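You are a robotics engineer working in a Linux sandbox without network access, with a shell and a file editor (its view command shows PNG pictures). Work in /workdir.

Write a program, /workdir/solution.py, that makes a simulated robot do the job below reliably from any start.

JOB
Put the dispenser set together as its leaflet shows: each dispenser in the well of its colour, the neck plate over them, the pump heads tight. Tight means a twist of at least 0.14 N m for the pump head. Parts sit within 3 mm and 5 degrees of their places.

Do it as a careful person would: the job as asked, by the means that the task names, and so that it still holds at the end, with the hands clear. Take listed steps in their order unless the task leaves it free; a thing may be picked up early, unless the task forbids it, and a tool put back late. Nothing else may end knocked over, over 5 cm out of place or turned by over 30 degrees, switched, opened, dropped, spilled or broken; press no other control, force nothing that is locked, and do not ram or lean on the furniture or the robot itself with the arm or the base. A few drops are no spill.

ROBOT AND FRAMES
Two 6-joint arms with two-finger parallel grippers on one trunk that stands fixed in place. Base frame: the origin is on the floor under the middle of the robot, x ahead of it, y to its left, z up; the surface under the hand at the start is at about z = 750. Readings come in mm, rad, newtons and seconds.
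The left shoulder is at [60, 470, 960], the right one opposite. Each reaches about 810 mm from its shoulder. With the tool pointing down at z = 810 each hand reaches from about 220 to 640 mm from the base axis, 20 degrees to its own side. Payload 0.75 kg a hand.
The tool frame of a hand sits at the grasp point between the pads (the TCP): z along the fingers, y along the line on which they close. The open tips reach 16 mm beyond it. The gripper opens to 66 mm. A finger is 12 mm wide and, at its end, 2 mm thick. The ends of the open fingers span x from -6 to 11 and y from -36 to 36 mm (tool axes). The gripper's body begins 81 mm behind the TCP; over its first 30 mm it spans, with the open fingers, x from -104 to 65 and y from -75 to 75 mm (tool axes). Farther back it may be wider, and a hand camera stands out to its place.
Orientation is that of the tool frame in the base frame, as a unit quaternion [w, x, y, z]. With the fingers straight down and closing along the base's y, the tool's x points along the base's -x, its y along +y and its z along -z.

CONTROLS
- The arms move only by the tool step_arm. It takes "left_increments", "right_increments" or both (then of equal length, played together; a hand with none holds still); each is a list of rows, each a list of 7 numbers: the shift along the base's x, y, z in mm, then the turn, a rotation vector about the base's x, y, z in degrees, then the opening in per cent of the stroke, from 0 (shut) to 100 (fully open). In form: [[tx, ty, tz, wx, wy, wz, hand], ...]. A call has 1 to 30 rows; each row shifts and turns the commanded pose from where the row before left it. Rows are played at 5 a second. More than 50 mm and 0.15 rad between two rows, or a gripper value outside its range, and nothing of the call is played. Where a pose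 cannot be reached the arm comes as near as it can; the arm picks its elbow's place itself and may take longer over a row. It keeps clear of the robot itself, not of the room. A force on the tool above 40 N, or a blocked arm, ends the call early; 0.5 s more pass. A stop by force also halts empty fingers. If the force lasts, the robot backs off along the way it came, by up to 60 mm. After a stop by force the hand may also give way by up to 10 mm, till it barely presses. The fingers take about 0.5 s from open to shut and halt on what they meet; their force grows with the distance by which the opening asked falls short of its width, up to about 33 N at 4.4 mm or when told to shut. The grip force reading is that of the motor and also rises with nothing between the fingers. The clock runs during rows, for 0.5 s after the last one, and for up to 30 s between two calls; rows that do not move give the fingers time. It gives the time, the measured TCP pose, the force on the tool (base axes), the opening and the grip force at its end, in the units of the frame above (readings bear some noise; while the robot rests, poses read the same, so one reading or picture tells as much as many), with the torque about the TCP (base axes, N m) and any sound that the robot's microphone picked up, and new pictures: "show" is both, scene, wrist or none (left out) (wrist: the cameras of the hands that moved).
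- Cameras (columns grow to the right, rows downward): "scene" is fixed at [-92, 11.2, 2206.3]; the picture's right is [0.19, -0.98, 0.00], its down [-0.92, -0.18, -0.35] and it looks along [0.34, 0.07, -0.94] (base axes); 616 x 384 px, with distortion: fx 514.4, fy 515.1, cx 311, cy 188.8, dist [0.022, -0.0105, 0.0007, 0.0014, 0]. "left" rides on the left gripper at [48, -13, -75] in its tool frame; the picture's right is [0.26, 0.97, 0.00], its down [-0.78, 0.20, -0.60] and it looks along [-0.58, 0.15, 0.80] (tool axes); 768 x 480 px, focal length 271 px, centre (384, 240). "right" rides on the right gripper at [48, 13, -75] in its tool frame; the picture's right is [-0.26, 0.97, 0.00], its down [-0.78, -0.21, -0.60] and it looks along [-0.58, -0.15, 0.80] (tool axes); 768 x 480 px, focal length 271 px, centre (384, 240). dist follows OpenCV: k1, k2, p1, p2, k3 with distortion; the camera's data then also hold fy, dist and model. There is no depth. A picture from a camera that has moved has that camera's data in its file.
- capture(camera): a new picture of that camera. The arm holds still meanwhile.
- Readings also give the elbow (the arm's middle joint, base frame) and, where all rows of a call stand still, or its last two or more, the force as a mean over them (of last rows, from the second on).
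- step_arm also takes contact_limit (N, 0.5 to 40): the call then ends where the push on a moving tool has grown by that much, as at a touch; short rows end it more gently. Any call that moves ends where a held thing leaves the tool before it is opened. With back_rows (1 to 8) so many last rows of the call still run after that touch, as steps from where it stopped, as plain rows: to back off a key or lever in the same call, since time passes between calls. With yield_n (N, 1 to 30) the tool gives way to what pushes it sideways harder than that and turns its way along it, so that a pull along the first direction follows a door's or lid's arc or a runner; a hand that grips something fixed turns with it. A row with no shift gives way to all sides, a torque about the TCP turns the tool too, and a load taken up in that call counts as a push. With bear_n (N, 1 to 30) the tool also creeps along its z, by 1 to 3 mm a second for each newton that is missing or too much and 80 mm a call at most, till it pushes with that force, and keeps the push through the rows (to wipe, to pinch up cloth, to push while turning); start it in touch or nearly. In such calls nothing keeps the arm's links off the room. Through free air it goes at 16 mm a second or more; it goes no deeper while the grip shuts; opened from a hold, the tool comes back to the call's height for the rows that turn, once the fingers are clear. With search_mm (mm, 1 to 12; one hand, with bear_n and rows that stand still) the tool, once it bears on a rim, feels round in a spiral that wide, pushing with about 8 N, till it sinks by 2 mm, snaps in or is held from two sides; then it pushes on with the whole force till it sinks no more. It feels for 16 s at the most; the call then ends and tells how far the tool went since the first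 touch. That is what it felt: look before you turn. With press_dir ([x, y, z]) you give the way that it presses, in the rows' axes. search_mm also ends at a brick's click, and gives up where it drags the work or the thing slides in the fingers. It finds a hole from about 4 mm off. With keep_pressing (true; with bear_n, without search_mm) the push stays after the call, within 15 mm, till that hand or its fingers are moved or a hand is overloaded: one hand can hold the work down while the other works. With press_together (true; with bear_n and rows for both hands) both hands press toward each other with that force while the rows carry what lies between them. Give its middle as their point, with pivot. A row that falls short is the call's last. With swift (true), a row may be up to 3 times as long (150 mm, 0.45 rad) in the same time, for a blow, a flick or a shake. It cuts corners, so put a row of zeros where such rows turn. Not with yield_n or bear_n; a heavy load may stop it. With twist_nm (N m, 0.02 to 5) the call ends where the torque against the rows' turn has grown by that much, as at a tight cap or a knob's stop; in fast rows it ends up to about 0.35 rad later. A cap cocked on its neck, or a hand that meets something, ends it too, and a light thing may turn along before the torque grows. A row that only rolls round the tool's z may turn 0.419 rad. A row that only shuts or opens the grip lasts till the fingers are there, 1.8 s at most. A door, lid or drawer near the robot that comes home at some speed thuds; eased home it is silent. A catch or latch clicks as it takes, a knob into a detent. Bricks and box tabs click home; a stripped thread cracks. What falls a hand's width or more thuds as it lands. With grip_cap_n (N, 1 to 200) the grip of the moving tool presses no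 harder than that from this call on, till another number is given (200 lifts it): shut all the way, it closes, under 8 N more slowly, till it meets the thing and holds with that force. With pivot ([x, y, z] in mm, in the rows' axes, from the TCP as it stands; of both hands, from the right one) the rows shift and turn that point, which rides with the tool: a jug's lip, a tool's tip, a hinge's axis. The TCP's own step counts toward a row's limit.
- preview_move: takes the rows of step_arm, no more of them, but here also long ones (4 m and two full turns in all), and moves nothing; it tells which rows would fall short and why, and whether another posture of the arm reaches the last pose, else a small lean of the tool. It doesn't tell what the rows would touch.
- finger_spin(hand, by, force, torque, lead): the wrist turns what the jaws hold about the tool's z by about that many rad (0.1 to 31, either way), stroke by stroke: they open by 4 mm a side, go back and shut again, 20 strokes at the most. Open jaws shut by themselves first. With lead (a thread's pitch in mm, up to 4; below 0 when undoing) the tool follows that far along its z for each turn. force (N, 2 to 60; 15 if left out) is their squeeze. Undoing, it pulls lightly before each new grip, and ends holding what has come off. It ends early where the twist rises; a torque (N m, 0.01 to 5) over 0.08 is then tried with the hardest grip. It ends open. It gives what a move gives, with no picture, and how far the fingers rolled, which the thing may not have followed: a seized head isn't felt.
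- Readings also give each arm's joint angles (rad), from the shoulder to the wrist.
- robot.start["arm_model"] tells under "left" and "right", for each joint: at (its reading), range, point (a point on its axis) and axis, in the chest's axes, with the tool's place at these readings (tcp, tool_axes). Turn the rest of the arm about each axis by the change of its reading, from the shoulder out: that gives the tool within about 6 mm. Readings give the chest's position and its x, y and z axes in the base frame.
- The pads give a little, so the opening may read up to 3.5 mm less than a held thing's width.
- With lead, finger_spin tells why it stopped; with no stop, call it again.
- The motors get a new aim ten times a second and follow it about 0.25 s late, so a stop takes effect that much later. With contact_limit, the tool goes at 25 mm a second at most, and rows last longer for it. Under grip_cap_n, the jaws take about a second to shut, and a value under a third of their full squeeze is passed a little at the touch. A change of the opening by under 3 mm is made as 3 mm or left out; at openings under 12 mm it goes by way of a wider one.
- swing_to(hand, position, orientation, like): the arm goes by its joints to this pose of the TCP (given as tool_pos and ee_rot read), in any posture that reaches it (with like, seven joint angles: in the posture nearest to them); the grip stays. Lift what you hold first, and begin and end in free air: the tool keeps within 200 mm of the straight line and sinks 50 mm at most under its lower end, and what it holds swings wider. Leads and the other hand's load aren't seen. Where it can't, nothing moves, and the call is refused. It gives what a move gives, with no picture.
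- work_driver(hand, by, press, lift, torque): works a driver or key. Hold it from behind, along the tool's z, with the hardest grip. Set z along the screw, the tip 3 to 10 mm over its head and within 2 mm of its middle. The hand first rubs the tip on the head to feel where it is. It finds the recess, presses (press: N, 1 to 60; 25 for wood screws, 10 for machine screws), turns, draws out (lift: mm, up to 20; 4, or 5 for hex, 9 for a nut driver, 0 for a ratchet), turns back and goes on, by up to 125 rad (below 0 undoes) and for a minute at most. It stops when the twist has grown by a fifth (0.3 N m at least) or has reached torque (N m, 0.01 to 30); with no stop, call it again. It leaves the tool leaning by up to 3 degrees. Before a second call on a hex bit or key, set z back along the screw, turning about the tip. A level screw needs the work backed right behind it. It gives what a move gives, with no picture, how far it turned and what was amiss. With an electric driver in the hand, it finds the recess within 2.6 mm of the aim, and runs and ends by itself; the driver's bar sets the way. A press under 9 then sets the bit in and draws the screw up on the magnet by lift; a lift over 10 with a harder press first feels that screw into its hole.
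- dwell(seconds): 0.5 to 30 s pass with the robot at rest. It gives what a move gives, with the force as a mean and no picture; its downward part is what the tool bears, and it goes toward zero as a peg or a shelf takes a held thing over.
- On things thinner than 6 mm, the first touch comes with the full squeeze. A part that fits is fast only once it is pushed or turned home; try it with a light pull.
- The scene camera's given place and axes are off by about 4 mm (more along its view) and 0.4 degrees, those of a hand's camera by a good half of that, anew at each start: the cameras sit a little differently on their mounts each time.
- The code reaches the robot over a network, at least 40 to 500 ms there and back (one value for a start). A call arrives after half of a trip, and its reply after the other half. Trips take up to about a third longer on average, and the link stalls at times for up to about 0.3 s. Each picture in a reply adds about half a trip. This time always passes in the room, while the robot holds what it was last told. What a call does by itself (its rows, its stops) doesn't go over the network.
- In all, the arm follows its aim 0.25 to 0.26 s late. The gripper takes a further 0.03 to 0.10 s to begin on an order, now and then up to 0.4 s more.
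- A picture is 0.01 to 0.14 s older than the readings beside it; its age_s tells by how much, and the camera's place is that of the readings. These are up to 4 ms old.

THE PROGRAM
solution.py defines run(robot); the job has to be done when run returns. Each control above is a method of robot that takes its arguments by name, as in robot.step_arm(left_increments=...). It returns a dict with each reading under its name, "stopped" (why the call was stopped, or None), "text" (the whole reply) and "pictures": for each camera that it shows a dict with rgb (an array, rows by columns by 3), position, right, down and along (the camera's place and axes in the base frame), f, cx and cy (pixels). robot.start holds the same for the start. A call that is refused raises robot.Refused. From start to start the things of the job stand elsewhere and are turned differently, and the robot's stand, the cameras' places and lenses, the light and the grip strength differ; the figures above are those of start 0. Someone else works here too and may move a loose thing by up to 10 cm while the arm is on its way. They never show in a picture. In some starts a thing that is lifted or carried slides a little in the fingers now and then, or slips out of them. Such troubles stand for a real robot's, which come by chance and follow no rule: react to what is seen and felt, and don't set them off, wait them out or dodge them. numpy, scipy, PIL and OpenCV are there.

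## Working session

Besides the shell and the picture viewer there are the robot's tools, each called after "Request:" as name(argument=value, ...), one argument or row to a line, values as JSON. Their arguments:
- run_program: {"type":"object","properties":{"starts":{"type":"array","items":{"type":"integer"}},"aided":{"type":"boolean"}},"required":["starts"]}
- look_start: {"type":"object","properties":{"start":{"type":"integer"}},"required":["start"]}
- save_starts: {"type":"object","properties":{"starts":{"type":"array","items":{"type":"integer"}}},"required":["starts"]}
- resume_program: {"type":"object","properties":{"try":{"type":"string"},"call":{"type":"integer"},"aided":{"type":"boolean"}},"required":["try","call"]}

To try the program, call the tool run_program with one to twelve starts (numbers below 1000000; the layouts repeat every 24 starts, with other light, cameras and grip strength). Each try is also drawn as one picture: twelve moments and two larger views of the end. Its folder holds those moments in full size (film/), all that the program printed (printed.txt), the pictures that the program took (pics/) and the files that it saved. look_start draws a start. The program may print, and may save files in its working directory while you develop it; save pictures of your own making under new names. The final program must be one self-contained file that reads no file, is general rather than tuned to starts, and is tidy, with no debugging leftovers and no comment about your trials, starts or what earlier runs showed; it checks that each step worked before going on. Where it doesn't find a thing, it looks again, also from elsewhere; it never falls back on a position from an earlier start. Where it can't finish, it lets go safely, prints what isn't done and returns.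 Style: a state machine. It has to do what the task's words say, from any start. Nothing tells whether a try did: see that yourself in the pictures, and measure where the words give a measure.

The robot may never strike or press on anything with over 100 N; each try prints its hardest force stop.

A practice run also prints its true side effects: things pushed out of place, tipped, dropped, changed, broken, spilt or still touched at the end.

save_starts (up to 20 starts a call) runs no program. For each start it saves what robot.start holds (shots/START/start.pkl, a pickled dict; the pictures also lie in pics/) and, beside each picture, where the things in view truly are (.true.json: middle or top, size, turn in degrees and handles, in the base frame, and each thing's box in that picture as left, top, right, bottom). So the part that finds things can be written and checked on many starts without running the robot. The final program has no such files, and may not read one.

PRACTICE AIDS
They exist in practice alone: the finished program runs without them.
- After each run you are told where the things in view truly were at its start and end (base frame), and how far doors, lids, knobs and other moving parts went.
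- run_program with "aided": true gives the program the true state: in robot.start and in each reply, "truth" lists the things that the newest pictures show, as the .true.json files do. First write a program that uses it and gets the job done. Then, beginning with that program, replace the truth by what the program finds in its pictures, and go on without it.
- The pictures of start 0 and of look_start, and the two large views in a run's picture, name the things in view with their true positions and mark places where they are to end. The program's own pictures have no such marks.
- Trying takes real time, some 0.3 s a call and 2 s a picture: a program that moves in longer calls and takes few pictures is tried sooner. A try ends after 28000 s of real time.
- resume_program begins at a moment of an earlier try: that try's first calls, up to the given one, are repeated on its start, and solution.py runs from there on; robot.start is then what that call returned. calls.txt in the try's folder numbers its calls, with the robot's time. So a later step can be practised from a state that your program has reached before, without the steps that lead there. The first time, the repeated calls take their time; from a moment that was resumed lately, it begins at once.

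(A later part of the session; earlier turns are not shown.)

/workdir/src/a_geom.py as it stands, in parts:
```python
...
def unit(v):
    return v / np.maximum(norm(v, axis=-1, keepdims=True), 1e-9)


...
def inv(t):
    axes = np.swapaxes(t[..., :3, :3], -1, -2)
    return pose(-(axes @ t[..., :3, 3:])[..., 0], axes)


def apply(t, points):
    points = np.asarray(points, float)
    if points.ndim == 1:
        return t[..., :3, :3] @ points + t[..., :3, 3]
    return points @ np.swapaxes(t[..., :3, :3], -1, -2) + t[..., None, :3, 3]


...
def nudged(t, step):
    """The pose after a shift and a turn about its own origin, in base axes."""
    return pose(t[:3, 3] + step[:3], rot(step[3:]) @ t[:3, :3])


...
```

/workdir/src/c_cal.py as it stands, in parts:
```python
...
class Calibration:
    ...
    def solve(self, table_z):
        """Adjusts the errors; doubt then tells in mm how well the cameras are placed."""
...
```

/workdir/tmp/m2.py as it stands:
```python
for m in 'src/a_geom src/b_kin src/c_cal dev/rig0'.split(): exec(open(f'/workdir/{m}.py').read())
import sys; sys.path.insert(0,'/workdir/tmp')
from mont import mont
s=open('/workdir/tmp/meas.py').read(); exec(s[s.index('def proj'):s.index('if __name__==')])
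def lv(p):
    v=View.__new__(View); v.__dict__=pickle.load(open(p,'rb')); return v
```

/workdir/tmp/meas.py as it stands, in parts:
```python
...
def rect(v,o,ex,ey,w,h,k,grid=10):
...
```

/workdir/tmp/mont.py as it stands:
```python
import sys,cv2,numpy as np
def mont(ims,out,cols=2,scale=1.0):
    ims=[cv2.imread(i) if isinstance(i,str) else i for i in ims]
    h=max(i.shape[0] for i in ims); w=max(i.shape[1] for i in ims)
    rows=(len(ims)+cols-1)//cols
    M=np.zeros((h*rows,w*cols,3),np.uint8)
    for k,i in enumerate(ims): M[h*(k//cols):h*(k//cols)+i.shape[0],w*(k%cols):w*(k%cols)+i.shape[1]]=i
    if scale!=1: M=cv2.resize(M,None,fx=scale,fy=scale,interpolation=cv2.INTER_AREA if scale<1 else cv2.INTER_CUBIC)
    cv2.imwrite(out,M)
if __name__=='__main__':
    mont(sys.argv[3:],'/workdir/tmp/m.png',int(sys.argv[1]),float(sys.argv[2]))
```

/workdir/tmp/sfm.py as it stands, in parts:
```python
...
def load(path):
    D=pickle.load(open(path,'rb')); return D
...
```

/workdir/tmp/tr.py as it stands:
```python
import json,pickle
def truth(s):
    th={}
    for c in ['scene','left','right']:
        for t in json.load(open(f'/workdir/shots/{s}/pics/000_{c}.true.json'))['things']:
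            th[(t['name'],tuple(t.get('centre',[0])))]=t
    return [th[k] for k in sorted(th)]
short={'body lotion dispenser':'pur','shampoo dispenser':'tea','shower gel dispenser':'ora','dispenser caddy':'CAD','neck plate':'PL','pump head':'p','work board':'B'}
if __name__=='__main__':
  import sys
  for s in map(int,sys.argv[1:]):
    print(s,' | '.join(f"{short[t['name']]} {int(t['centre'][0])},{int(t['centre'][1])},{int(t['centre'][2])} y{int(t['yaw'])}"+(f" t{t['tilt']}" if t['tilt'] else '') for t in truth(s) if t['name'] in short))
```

View /workdir/tmp/m.png

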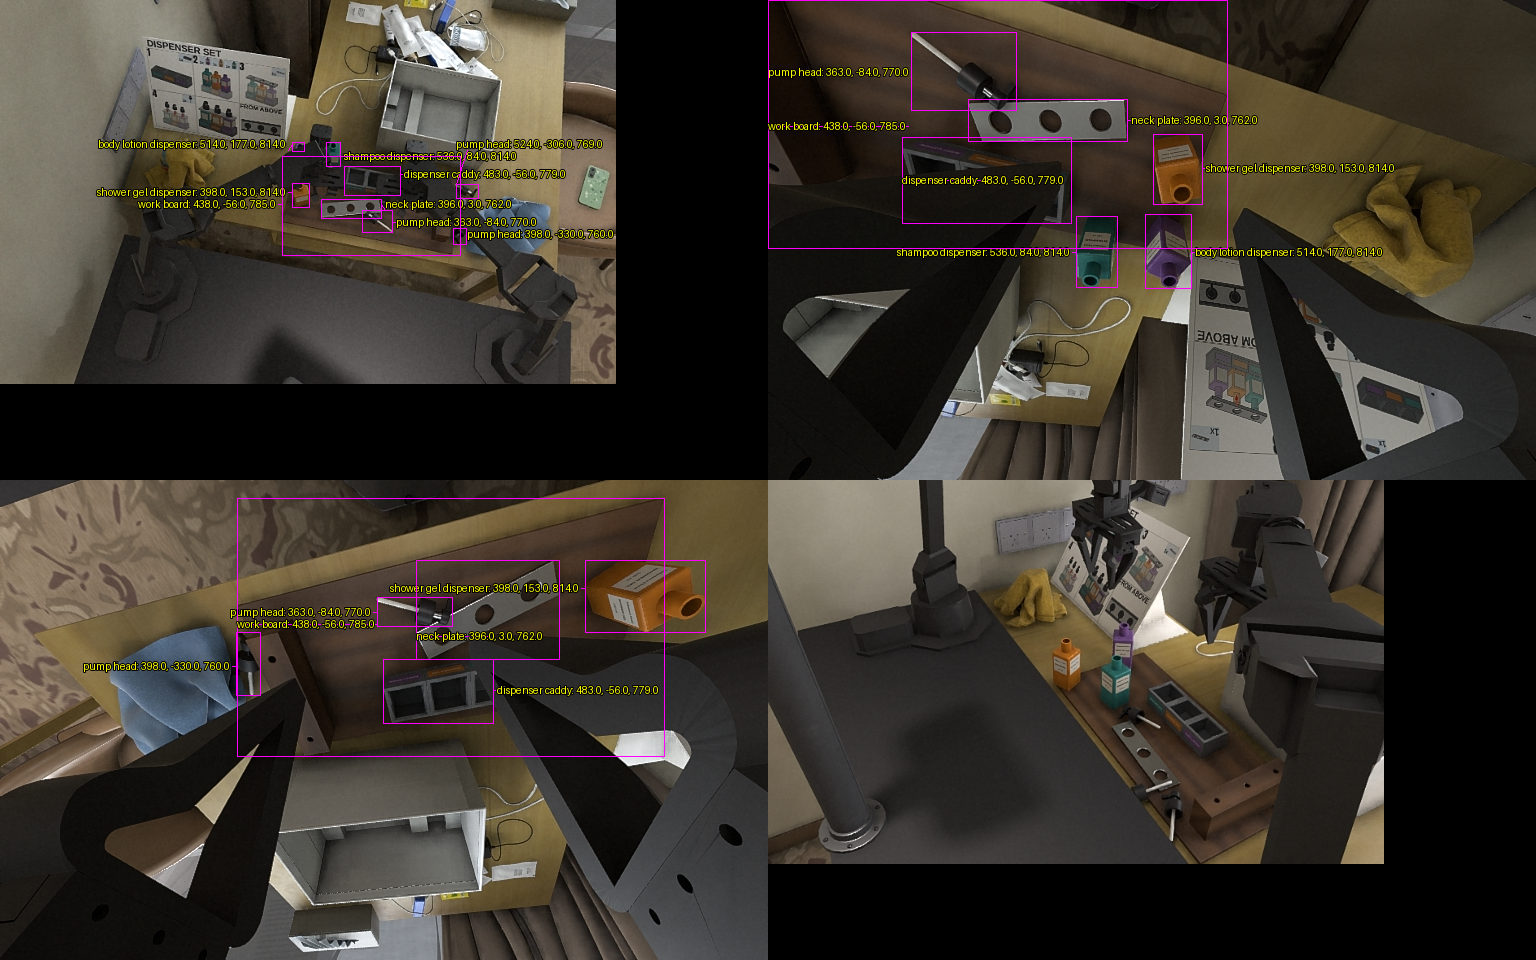

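```bash
cd /workdir && ls runs runs/015*/ | head -50; grep -h -i "short\|stopp\|sound\|heard" runs/*/printed.txt runs/*/log.txt runs/*/calls.txt 2>/dev/null | cut -c1-330 | sort | uniq | head -14; python3 -c "
import pickle
d=pickle.load(open('runs/004_start0/h.pkl','rb')); print(d['prev'].keys()); print(d['prev']['text'][:400]); print(d['pictures']['left'].keys())
import sys; sys.path.insert(0,'tmp')
from tr import *
for s in range(24):
    d=pickle.load(open(f'shots/{s}/start.pkl','rb')); print(s,d['left_tool_pos'],d['right_tool_pos'],end=' ; ')
"
```

```text
runs:
003_start1
004_start0
005_start0
005_start20
005_start9
006_start0
007_start0
008_start18
009_start18
010_start18
011_start18
012_start18
013_start18
014_start18
015_start18

runs/015_start18/:
calls.txt
film
film.png
log.txt
pics
printed.txt
solution.py
  stopped: stopped in row 1 (right hand): the force on the tool passed its limit at 40 N (the readings are from after the stop); the commanded pose is now the measured one
  stopped: stopped in row 11 (left hand): the force on the tool passed its limit at 40 N (the readings are from after the stop); the commanded pose is now the measured one
  stopped: stopped in row 12 (left hand): the force on the tool changed by as much as was asked; the commanded pose now lies on the row's line, as far along as the tool got
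  stopped: stopped in row 15 (left hand): the force on the tool changed by as much as was asked; the commanded pose now lies on the row's line, as far along as the tool got
  stopped: stopped in row 2 (left hand): the force on the tool passed its limit at 40 N (the readings are from after the stop); the commanded pose is now the measured one
  stopped: stopped in row 2 (left hand): the force on the tool passed its limit at 42 N (the readings are from after the stop); the commanded pose is now the measured one
  stopped: stopped in row 2 (left hand): the force on the tool passed its limit at 44 N (the readings are from after the stop); the commanded pose is now the measured one
  stopped: stopped in row 2 (left hand): the force on the tool passed its limit at 54 N (the readings are from after the stop); the commanded pose is now the measured one
  stopped: stopped in row 3 (left hand): the force on the tool passed its limit at 40 N (the readings are from after the stop); the commanded pose is now the measured one
  stopped: stopped in row 3 (left hand): the force on the tool passed its limit at 41 N (the readings are from after the stop); the commanded pose is now the measured one
  stopped: stopped in row 3 (left hand): the force on the tool passed its limit at 43 N (the readings are from after the stop); the commanded pose is now the measured one
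  stopped: stopped in row 3 (left hand): the force on the tool passed its limit at 44 N (the readings are from after the stop); the commanded pose is now the measured one
  stopped: stopped in row 4 (left hand): the force on the tool changed by as much as was asked; the commanded pose now lies on the row's line, as far along as the tool got
  stopped: stopped in row 5 (left hand): the force on the tool changed by as much as was asked; the commanded pose now lies on the row's line, as far along as the tool got
dict_keys(['stopped', 'text', 'time_s', 'left_tool_pos', 'left_ee_rot', 'left_contact_force', 'left_ft_torque', 'left_opening', 'left_gripper_force', 'left_joint angles', 'left_elbow', 'right_tool_pos', 'right_ee_rot', 'right_contact_force', 'right_ft_torque', 'right_opening', 'right_gripper_force', 'right_joint angles', 'right_elbow', "left joints allow a turn about the tool's z of", 'chest position', 'chest axes', 'truth', 'pictures'])
time_s: 20.4
left_tool_pos: [397.5, -10.1, 819.0]
left_ee_rot: [0.001, 0.0, 1.0, 0.003]
left_contact_force: [-6.8, 8.2, 0.1]
left_ft_torque: [-0.04, -0.06, 0.0]
left_opening: 65.9
left_gripper_force: 0.1
left_joint angles: [0.96, 1.052, 0.0, 0.646, -0.003, 1.447, 0.958]
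left_elbow: [227.2, 232.0, 1057.0]
right_tool_pos: [302.1, -348.6, 1053.9]
right_ee_rot: [-0.003, -0.001, 1.0, -0.001]
right_cont
dict_keys(['position', 'right', 'down', 'along', 'f', 'cx', 'cy', 'age_s', 'rgb'])
0 [337.1, 103.7, 1031.5] [332.3, -117.6, 1047.1] ; 1 [348.4, 230.8, 1055.3] [348.9, -50.1, 1022.5] ; 2 [403.2, 339.6, 1060.4] [342.5, -81.6, 982.0] ; 3 [317.0, 156.6, 1050.2] [344.8, -72.1, 1005.9] ; 4 [360.0, 211.9, 1047.0] [319.8, -148.6, 1048.4] ; 5 [377.1, 177.7, 982.5] [333.5, -113.7, 1023.8] ; 6 [324.0, 263.4, 1095.4] [345.8, -64.0, 1014.4] ; 7 [352.3, 223.2, 1016.5] [340.5, -87.6, 981.2] ; 8 [273.9, 91.7, 1052.5] [370.8, -190.6, 1022.2] ; 9 [344.0, 237.0, 1057.3] [335.3, -107.6, 1035.2] ; 10 [349.3, 322.1, 1011.3] [348.4, -52.3, 1035.4] ; 11 [299.1, 189.6, 1109.9] [335.6, -107.4, 1022.3] ; 12 [314.2, 162.1, 1037.5] [377.1, -176.7, 981.7] ; 13 [326.8, 132.3, 1010.6] [321.0, -145.9, 1019.0] ; 14 [342.2, 82.1, 1028.8] [378.5, -242.0, 1056.9] ; 15 [394.0, 319.1, 1010.3] [288.4, -17.3, 1055.9] ; 16 [314.5, 161.2, 1080.1] [328.3, -128.4, 1030.9] ; 17 [311.5, 167.2, 1094.5] [385.3, -157.8, 981.8] ; 18 [264.9, 115.9, 1073.2] [327.2, -132.3, 1051.9] ; 19 [366.3, 264.5, 1011.8] [341.1, -82.9, 981.6] ; 20 [332.4, 116.8, 981.6] [356.2, -218.0, 1028.7] ; 21 [280.2, 67.2, 1057.3] [373.0, -186.8, 1015.6] ; 22 [354.7, 363.3, 1107.3] [352.5, -7.1, 1001.3] ; 23 [344.4, 75.9, 1023.4] [349.8, -228.2, 1076.4] ; 
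```

```bash
cd /workdir && cat > tmp/x.py <<'E'
exec(open('tmp/m2.py').read())
ims=[]
for n in ['s_left3','f44','f30','f0']:
    v=lv(f'runs/008_start18/{n}.pkl'); print(n,v.side,v.opening); ims.append((255*(v.rgb[...,::-1]/255.)**.6).astype('u1'))
mont(ims,'tmp/m.png',2)
for t in v.truth: print(t)
E
python3 tmp/x.py
```

```text
s_left3 left 66.0
f44 left 44.0
f30 left 29.9
f0 left 0.0
{'name': 'dispenser caddy', 'centre': [397.0, 0.0, 779.0], 'size': [174.0, 58.0, 42.0], 'yaw': -90.0, 'tilt': 0, 'foot_top_z': [758.0, 800.0]}
{'name': 'shampoo dispenser', 'centre': [314.0, 128.0, 814.0], 'size': [44.0, 44.0, 112.0], 'yaw': 97.0, 'tilt': 0, 'foot_top_z': [758.0, 870.0]}
{'name': 'shower gel dispenser', 'centre': [254.0, 230.0, 814.0], 'size': [44.0, 44.0, 112.0], 'yaw': -154.0, 'tilt': 0, 'foot_top_z': [758.0, 870.0]}
{'name': 'body lotion dispenser', 'centre': [393.0, 225.0, 814.0], 'size': [44.0, 44.0, 112.0], 'yaw': -123.0, 'tilt': 0, 'foot_top_z': [758.0, 870.0]}
{'name': 'neck plate', 'centre': [280.0, -30.0, 762.0], 'size': [174.0, 42.0, 8.0], 'yaw': -93.0, 'tilt': 0, 'foot_top_z': [758.0, 766.0]}
{'name': 'pump head', 'centre': [319.0, 39.0, 774.0], 'size': [30.0, 39.0, 92.0], 'yaw': 169.0, 'tilt': 99, 'foot_top_z': [747.0, 802.0]}
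{'name': 'pump head', 'centre': [236.0, -169.0, 770.0], 'size': [30.0, 39.0, 92.0], 'yaw': 138.0, 'tilt': 90, 'foot_top_z': [748.0, 793.0]}
{'name': 'pump head', 'centre': [235.0, -110.0, 765.0], 'size': [30.0, 39.0, 92.0], 'yaw': -113.0, 'tilt': 96, 'foot_top_z': [739.0, 791.0]}
{'name': 'work board', 'centre': [352.0, 0.0, 785.0], 'size': [500.0, 240.0, 70.0], 'yaw': -90.0, 'tilt': 0, 'foot_top_z': [750.0, 820.0]}
{'name': 'white box', 'centre': [612.0, -150.0, 825.0], 'size': [314.0, 234.0, 150.0], 'yaw': -93.0, 'tilt': 0, 'foot_top_z': [750.0, 900.0]}
```

View /workdir/tmp/m.png

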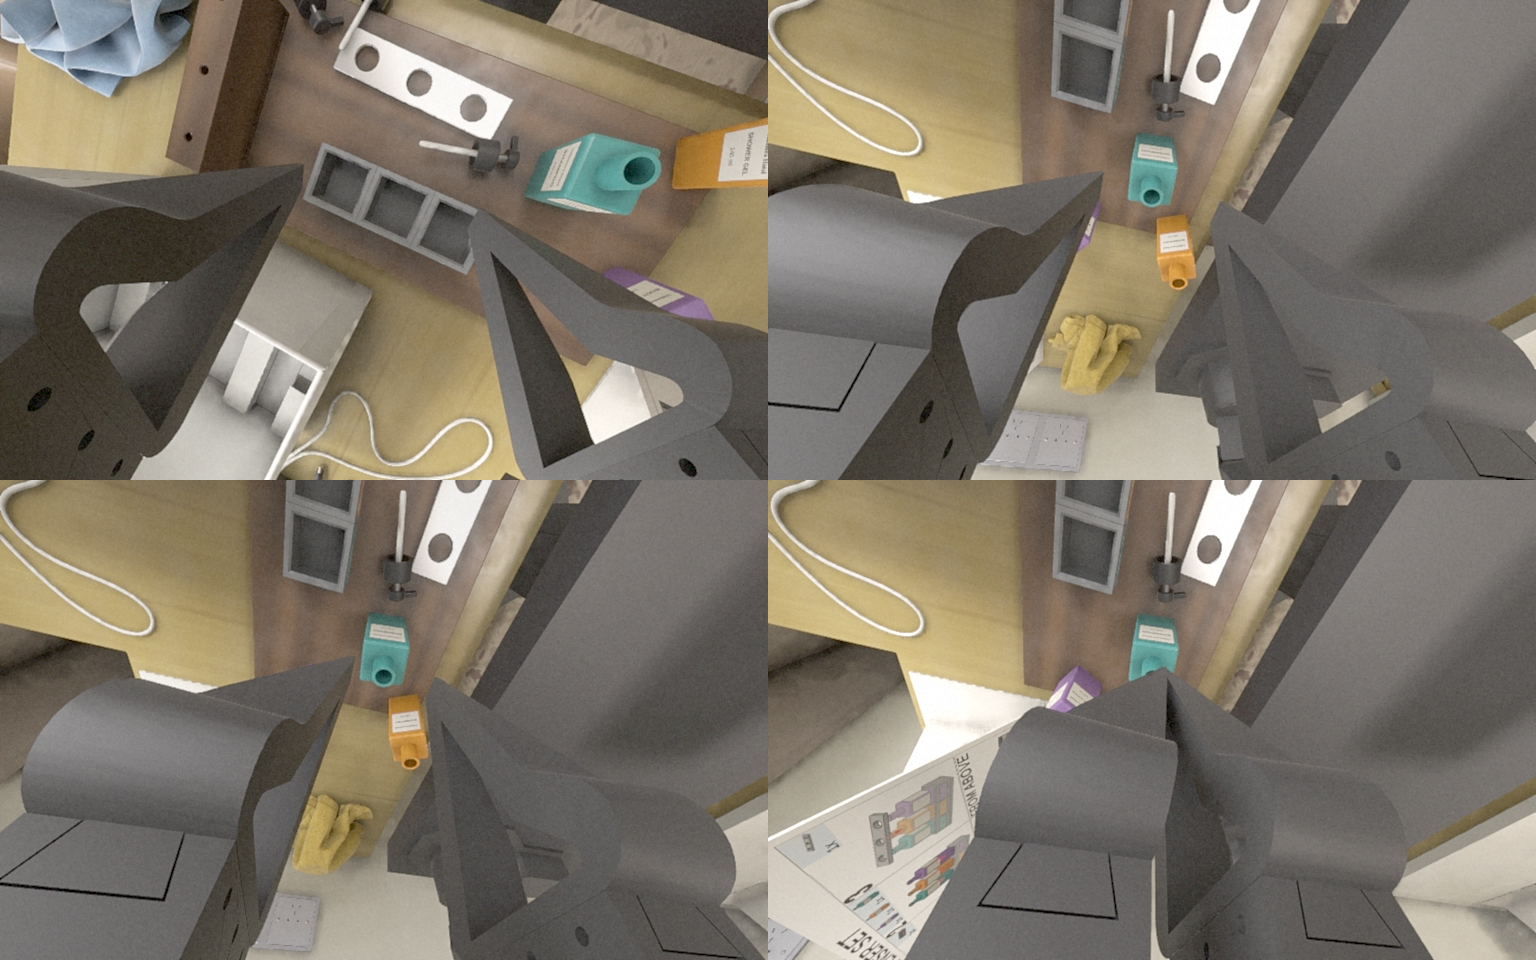

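```bash
cd /workdir && cat > tmp/x.py <<'E'
exec(open('tmp/m2.py').read())
v=lv('runs/008_start18/f44.pkl'); e=pickle.load(open('tmp/err18.pkl','rb')); M=nudged(v.mount,e[6:12]); print(M,e[6:12])
def tri(s,obs):
    A=np.zeros((3,3)); b=np.zeros(3)
    for o,(u,w) in obs.items():
        d=unit(M[:3,:3]@np.r_[(np.array([u,w])-v.centre)/v.f,1]); c=M[:3,3]-s*o/2*Y; P=np.eye(3)-np.outer(d,d); A+=P; b+=P@c
    return np.linalg.solve(A,b)*[1,s,1]
print('tip',tri(-1,{66:(303,166),44:(335,173),30:(354,177),0:(400,190)}),tri(1,{66:(480,208),44:(452,201),30:(436,197),0:(400,190)}))
print('hump out',tri(-1,{44:(60,185),30:(105,195),0:(272,227)}),tri(-1,{30:(25,335),0:(212,358)}),tri(1,{30:(735,400),0:(637,390)}))
print('base in',tri(-1,{66:(40,325),44:(169,355),30:(243,363),0:(385,378)}))
# slices: z, x0, x1, inner, outer
F=np.array([(16,-1,9,0,2),(0,-7,12,0,10),(-22,-17,18,1,18),(-30,-21,21,1,24),(-42,-26,25,2,26),(-75,-33,30,3,28)],float)
ims=[]
for n in ['s_left3','f44','f30','s_right3']:
    v=lv(f'runs/008_start18/{n}.pkl'); im=(255*(v.rgb[...,::-1]/255.)**.6).astype('u1').copy()
    M=nudged(v.mount,e[6:12] if v.side=='left' else e[18:])
    for s in (1,-1):
        for a in zip(F,F[1:]):
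            P=np.array([(x,s*(v.opening/2+y),r[0]) for r in a for x in r[1:3] for y in r[3:]]); L=apply(inv(M),P); uv=L[:,:2]/np.maximum(L[:,2:],3)*v.f+v.centre
            cv2.polylines(im,[cv2.convexHull(uv.astype('i4'))],True,(0,255,0))
    ims.append(im)
mont(ims,'tmp/m.png',2)
E
python3 tmp/x.py
```

```text
[[  0.26  -0.78  -0.58  49.56]
 [  0.97   0.21   0.15 -15.18]
 [  0.01  -0.6    0.8  -74.43]
 [  0.     0.     0.     1.  ]] [ 1.63 -2.67  1.04  0.01 -0.    0.  ]
tip [10.68 -0.15 10.44] [ 6.62  2.   19.88]
hump out [ 29.69  23.27 -49.31] [ 22.07  24.66 -60.82] [ 25.58  21.49 -59.27]
base in [ 20.56   7.3  -59.75]
```

View /workdir/tmp/m.png

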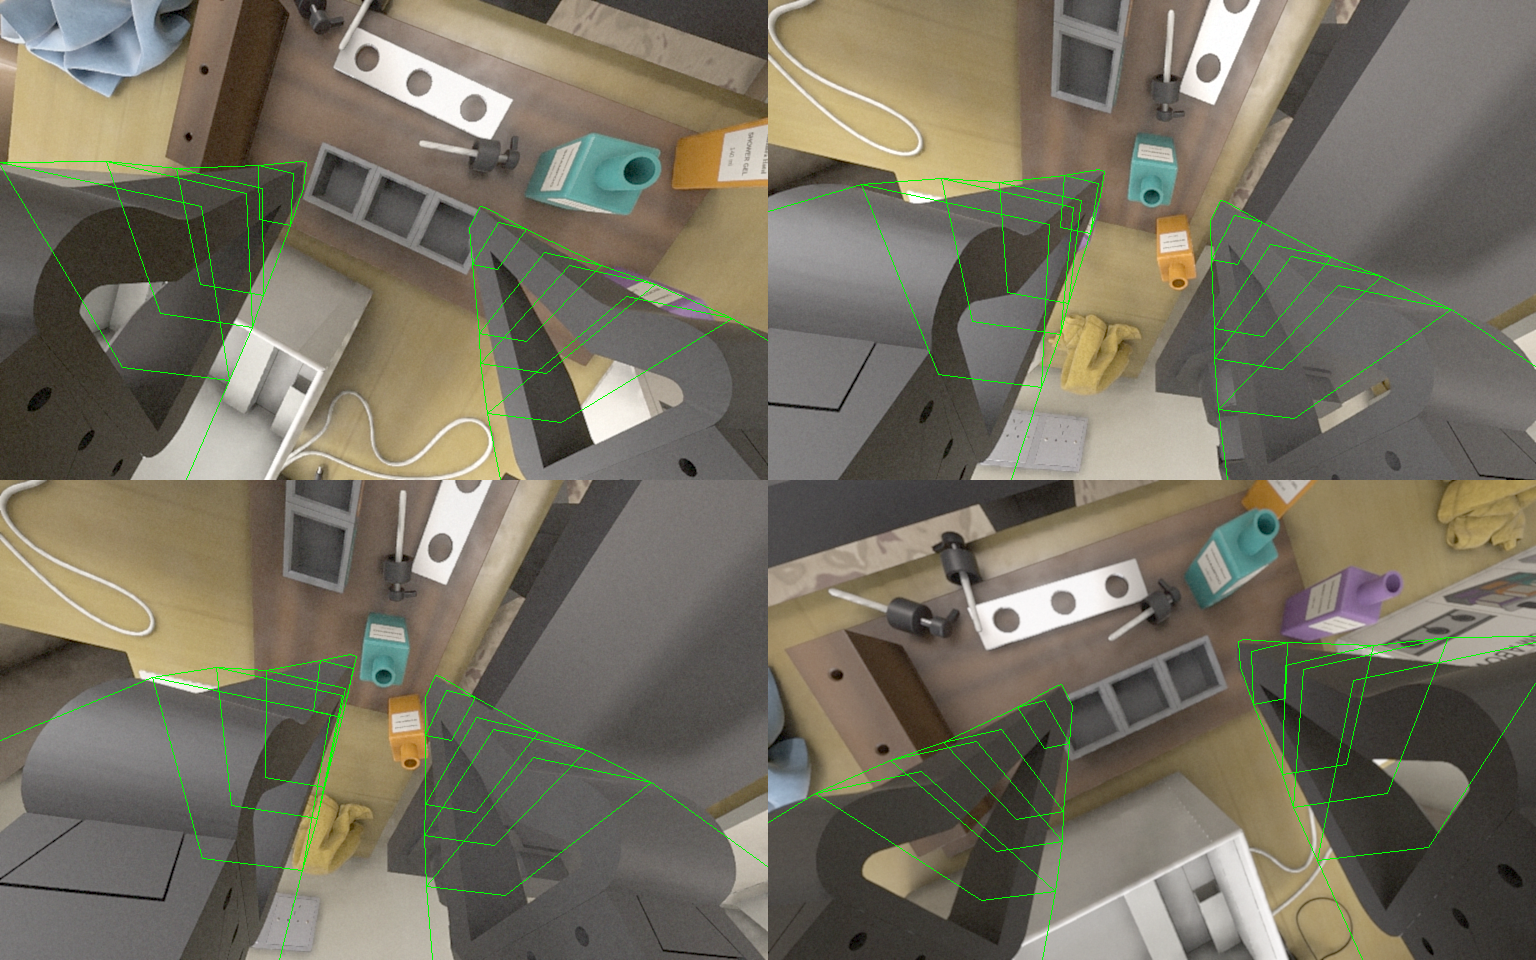

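```bash
cd /workdir && df -h . | tail -1; ls runs/008_start18/pics | head -5; cat runs/008_start18/pics/$(ls runs/008_start18/pics | grep json | sed -n 5p) | head -c 600; cat > tmp/x.py <<'E'
exec(open('tmp/m2.py').read())
v=lv('runs/008_start18/s_right3.pkl'); w=lv('runs/008_start18/f0.pkl'); u=lv('runs/008_start18/s_left3.pkl')
mont([rect(v,[352,-220,820],X,-Y,280,120,2.8,20),rect(u,[352,-220,820],X,-Y,280,120,2.8,20),rect(w,[150,250,833],Y,X,780,330,1,50),rect(lv('runs/008_start18/s_right0.pkl'),[150,-250,833],Y,X,780,330,1,50),rect(lv('runs/008_start18/s_left0.pkl'),[150,250,833],Y,X,780,330,1,50),rect(lv('runs/008_start18/s_right8.pkl'),[150,-250,833],Y,X,780,330,1,50)],'tmp/m.png',2)
E
python3 tmp/x.py
```

```text
/dev/vda        252G  2.0G   80G   3% /
000_left.json
000_left.png
000_right.json
000_right.png
000_scene.json
{"position": [164.2, 14.8, 1045.2], "right": [-0.487, 0.7325, -0.4756], "down": [0.2176, 0.6291, 0.7462], "along": [0.8459, 0.2598, -0.4658], "f": 270.7, "cx": 384.0, "cy": 240.0, "age_s": 0.077}
```

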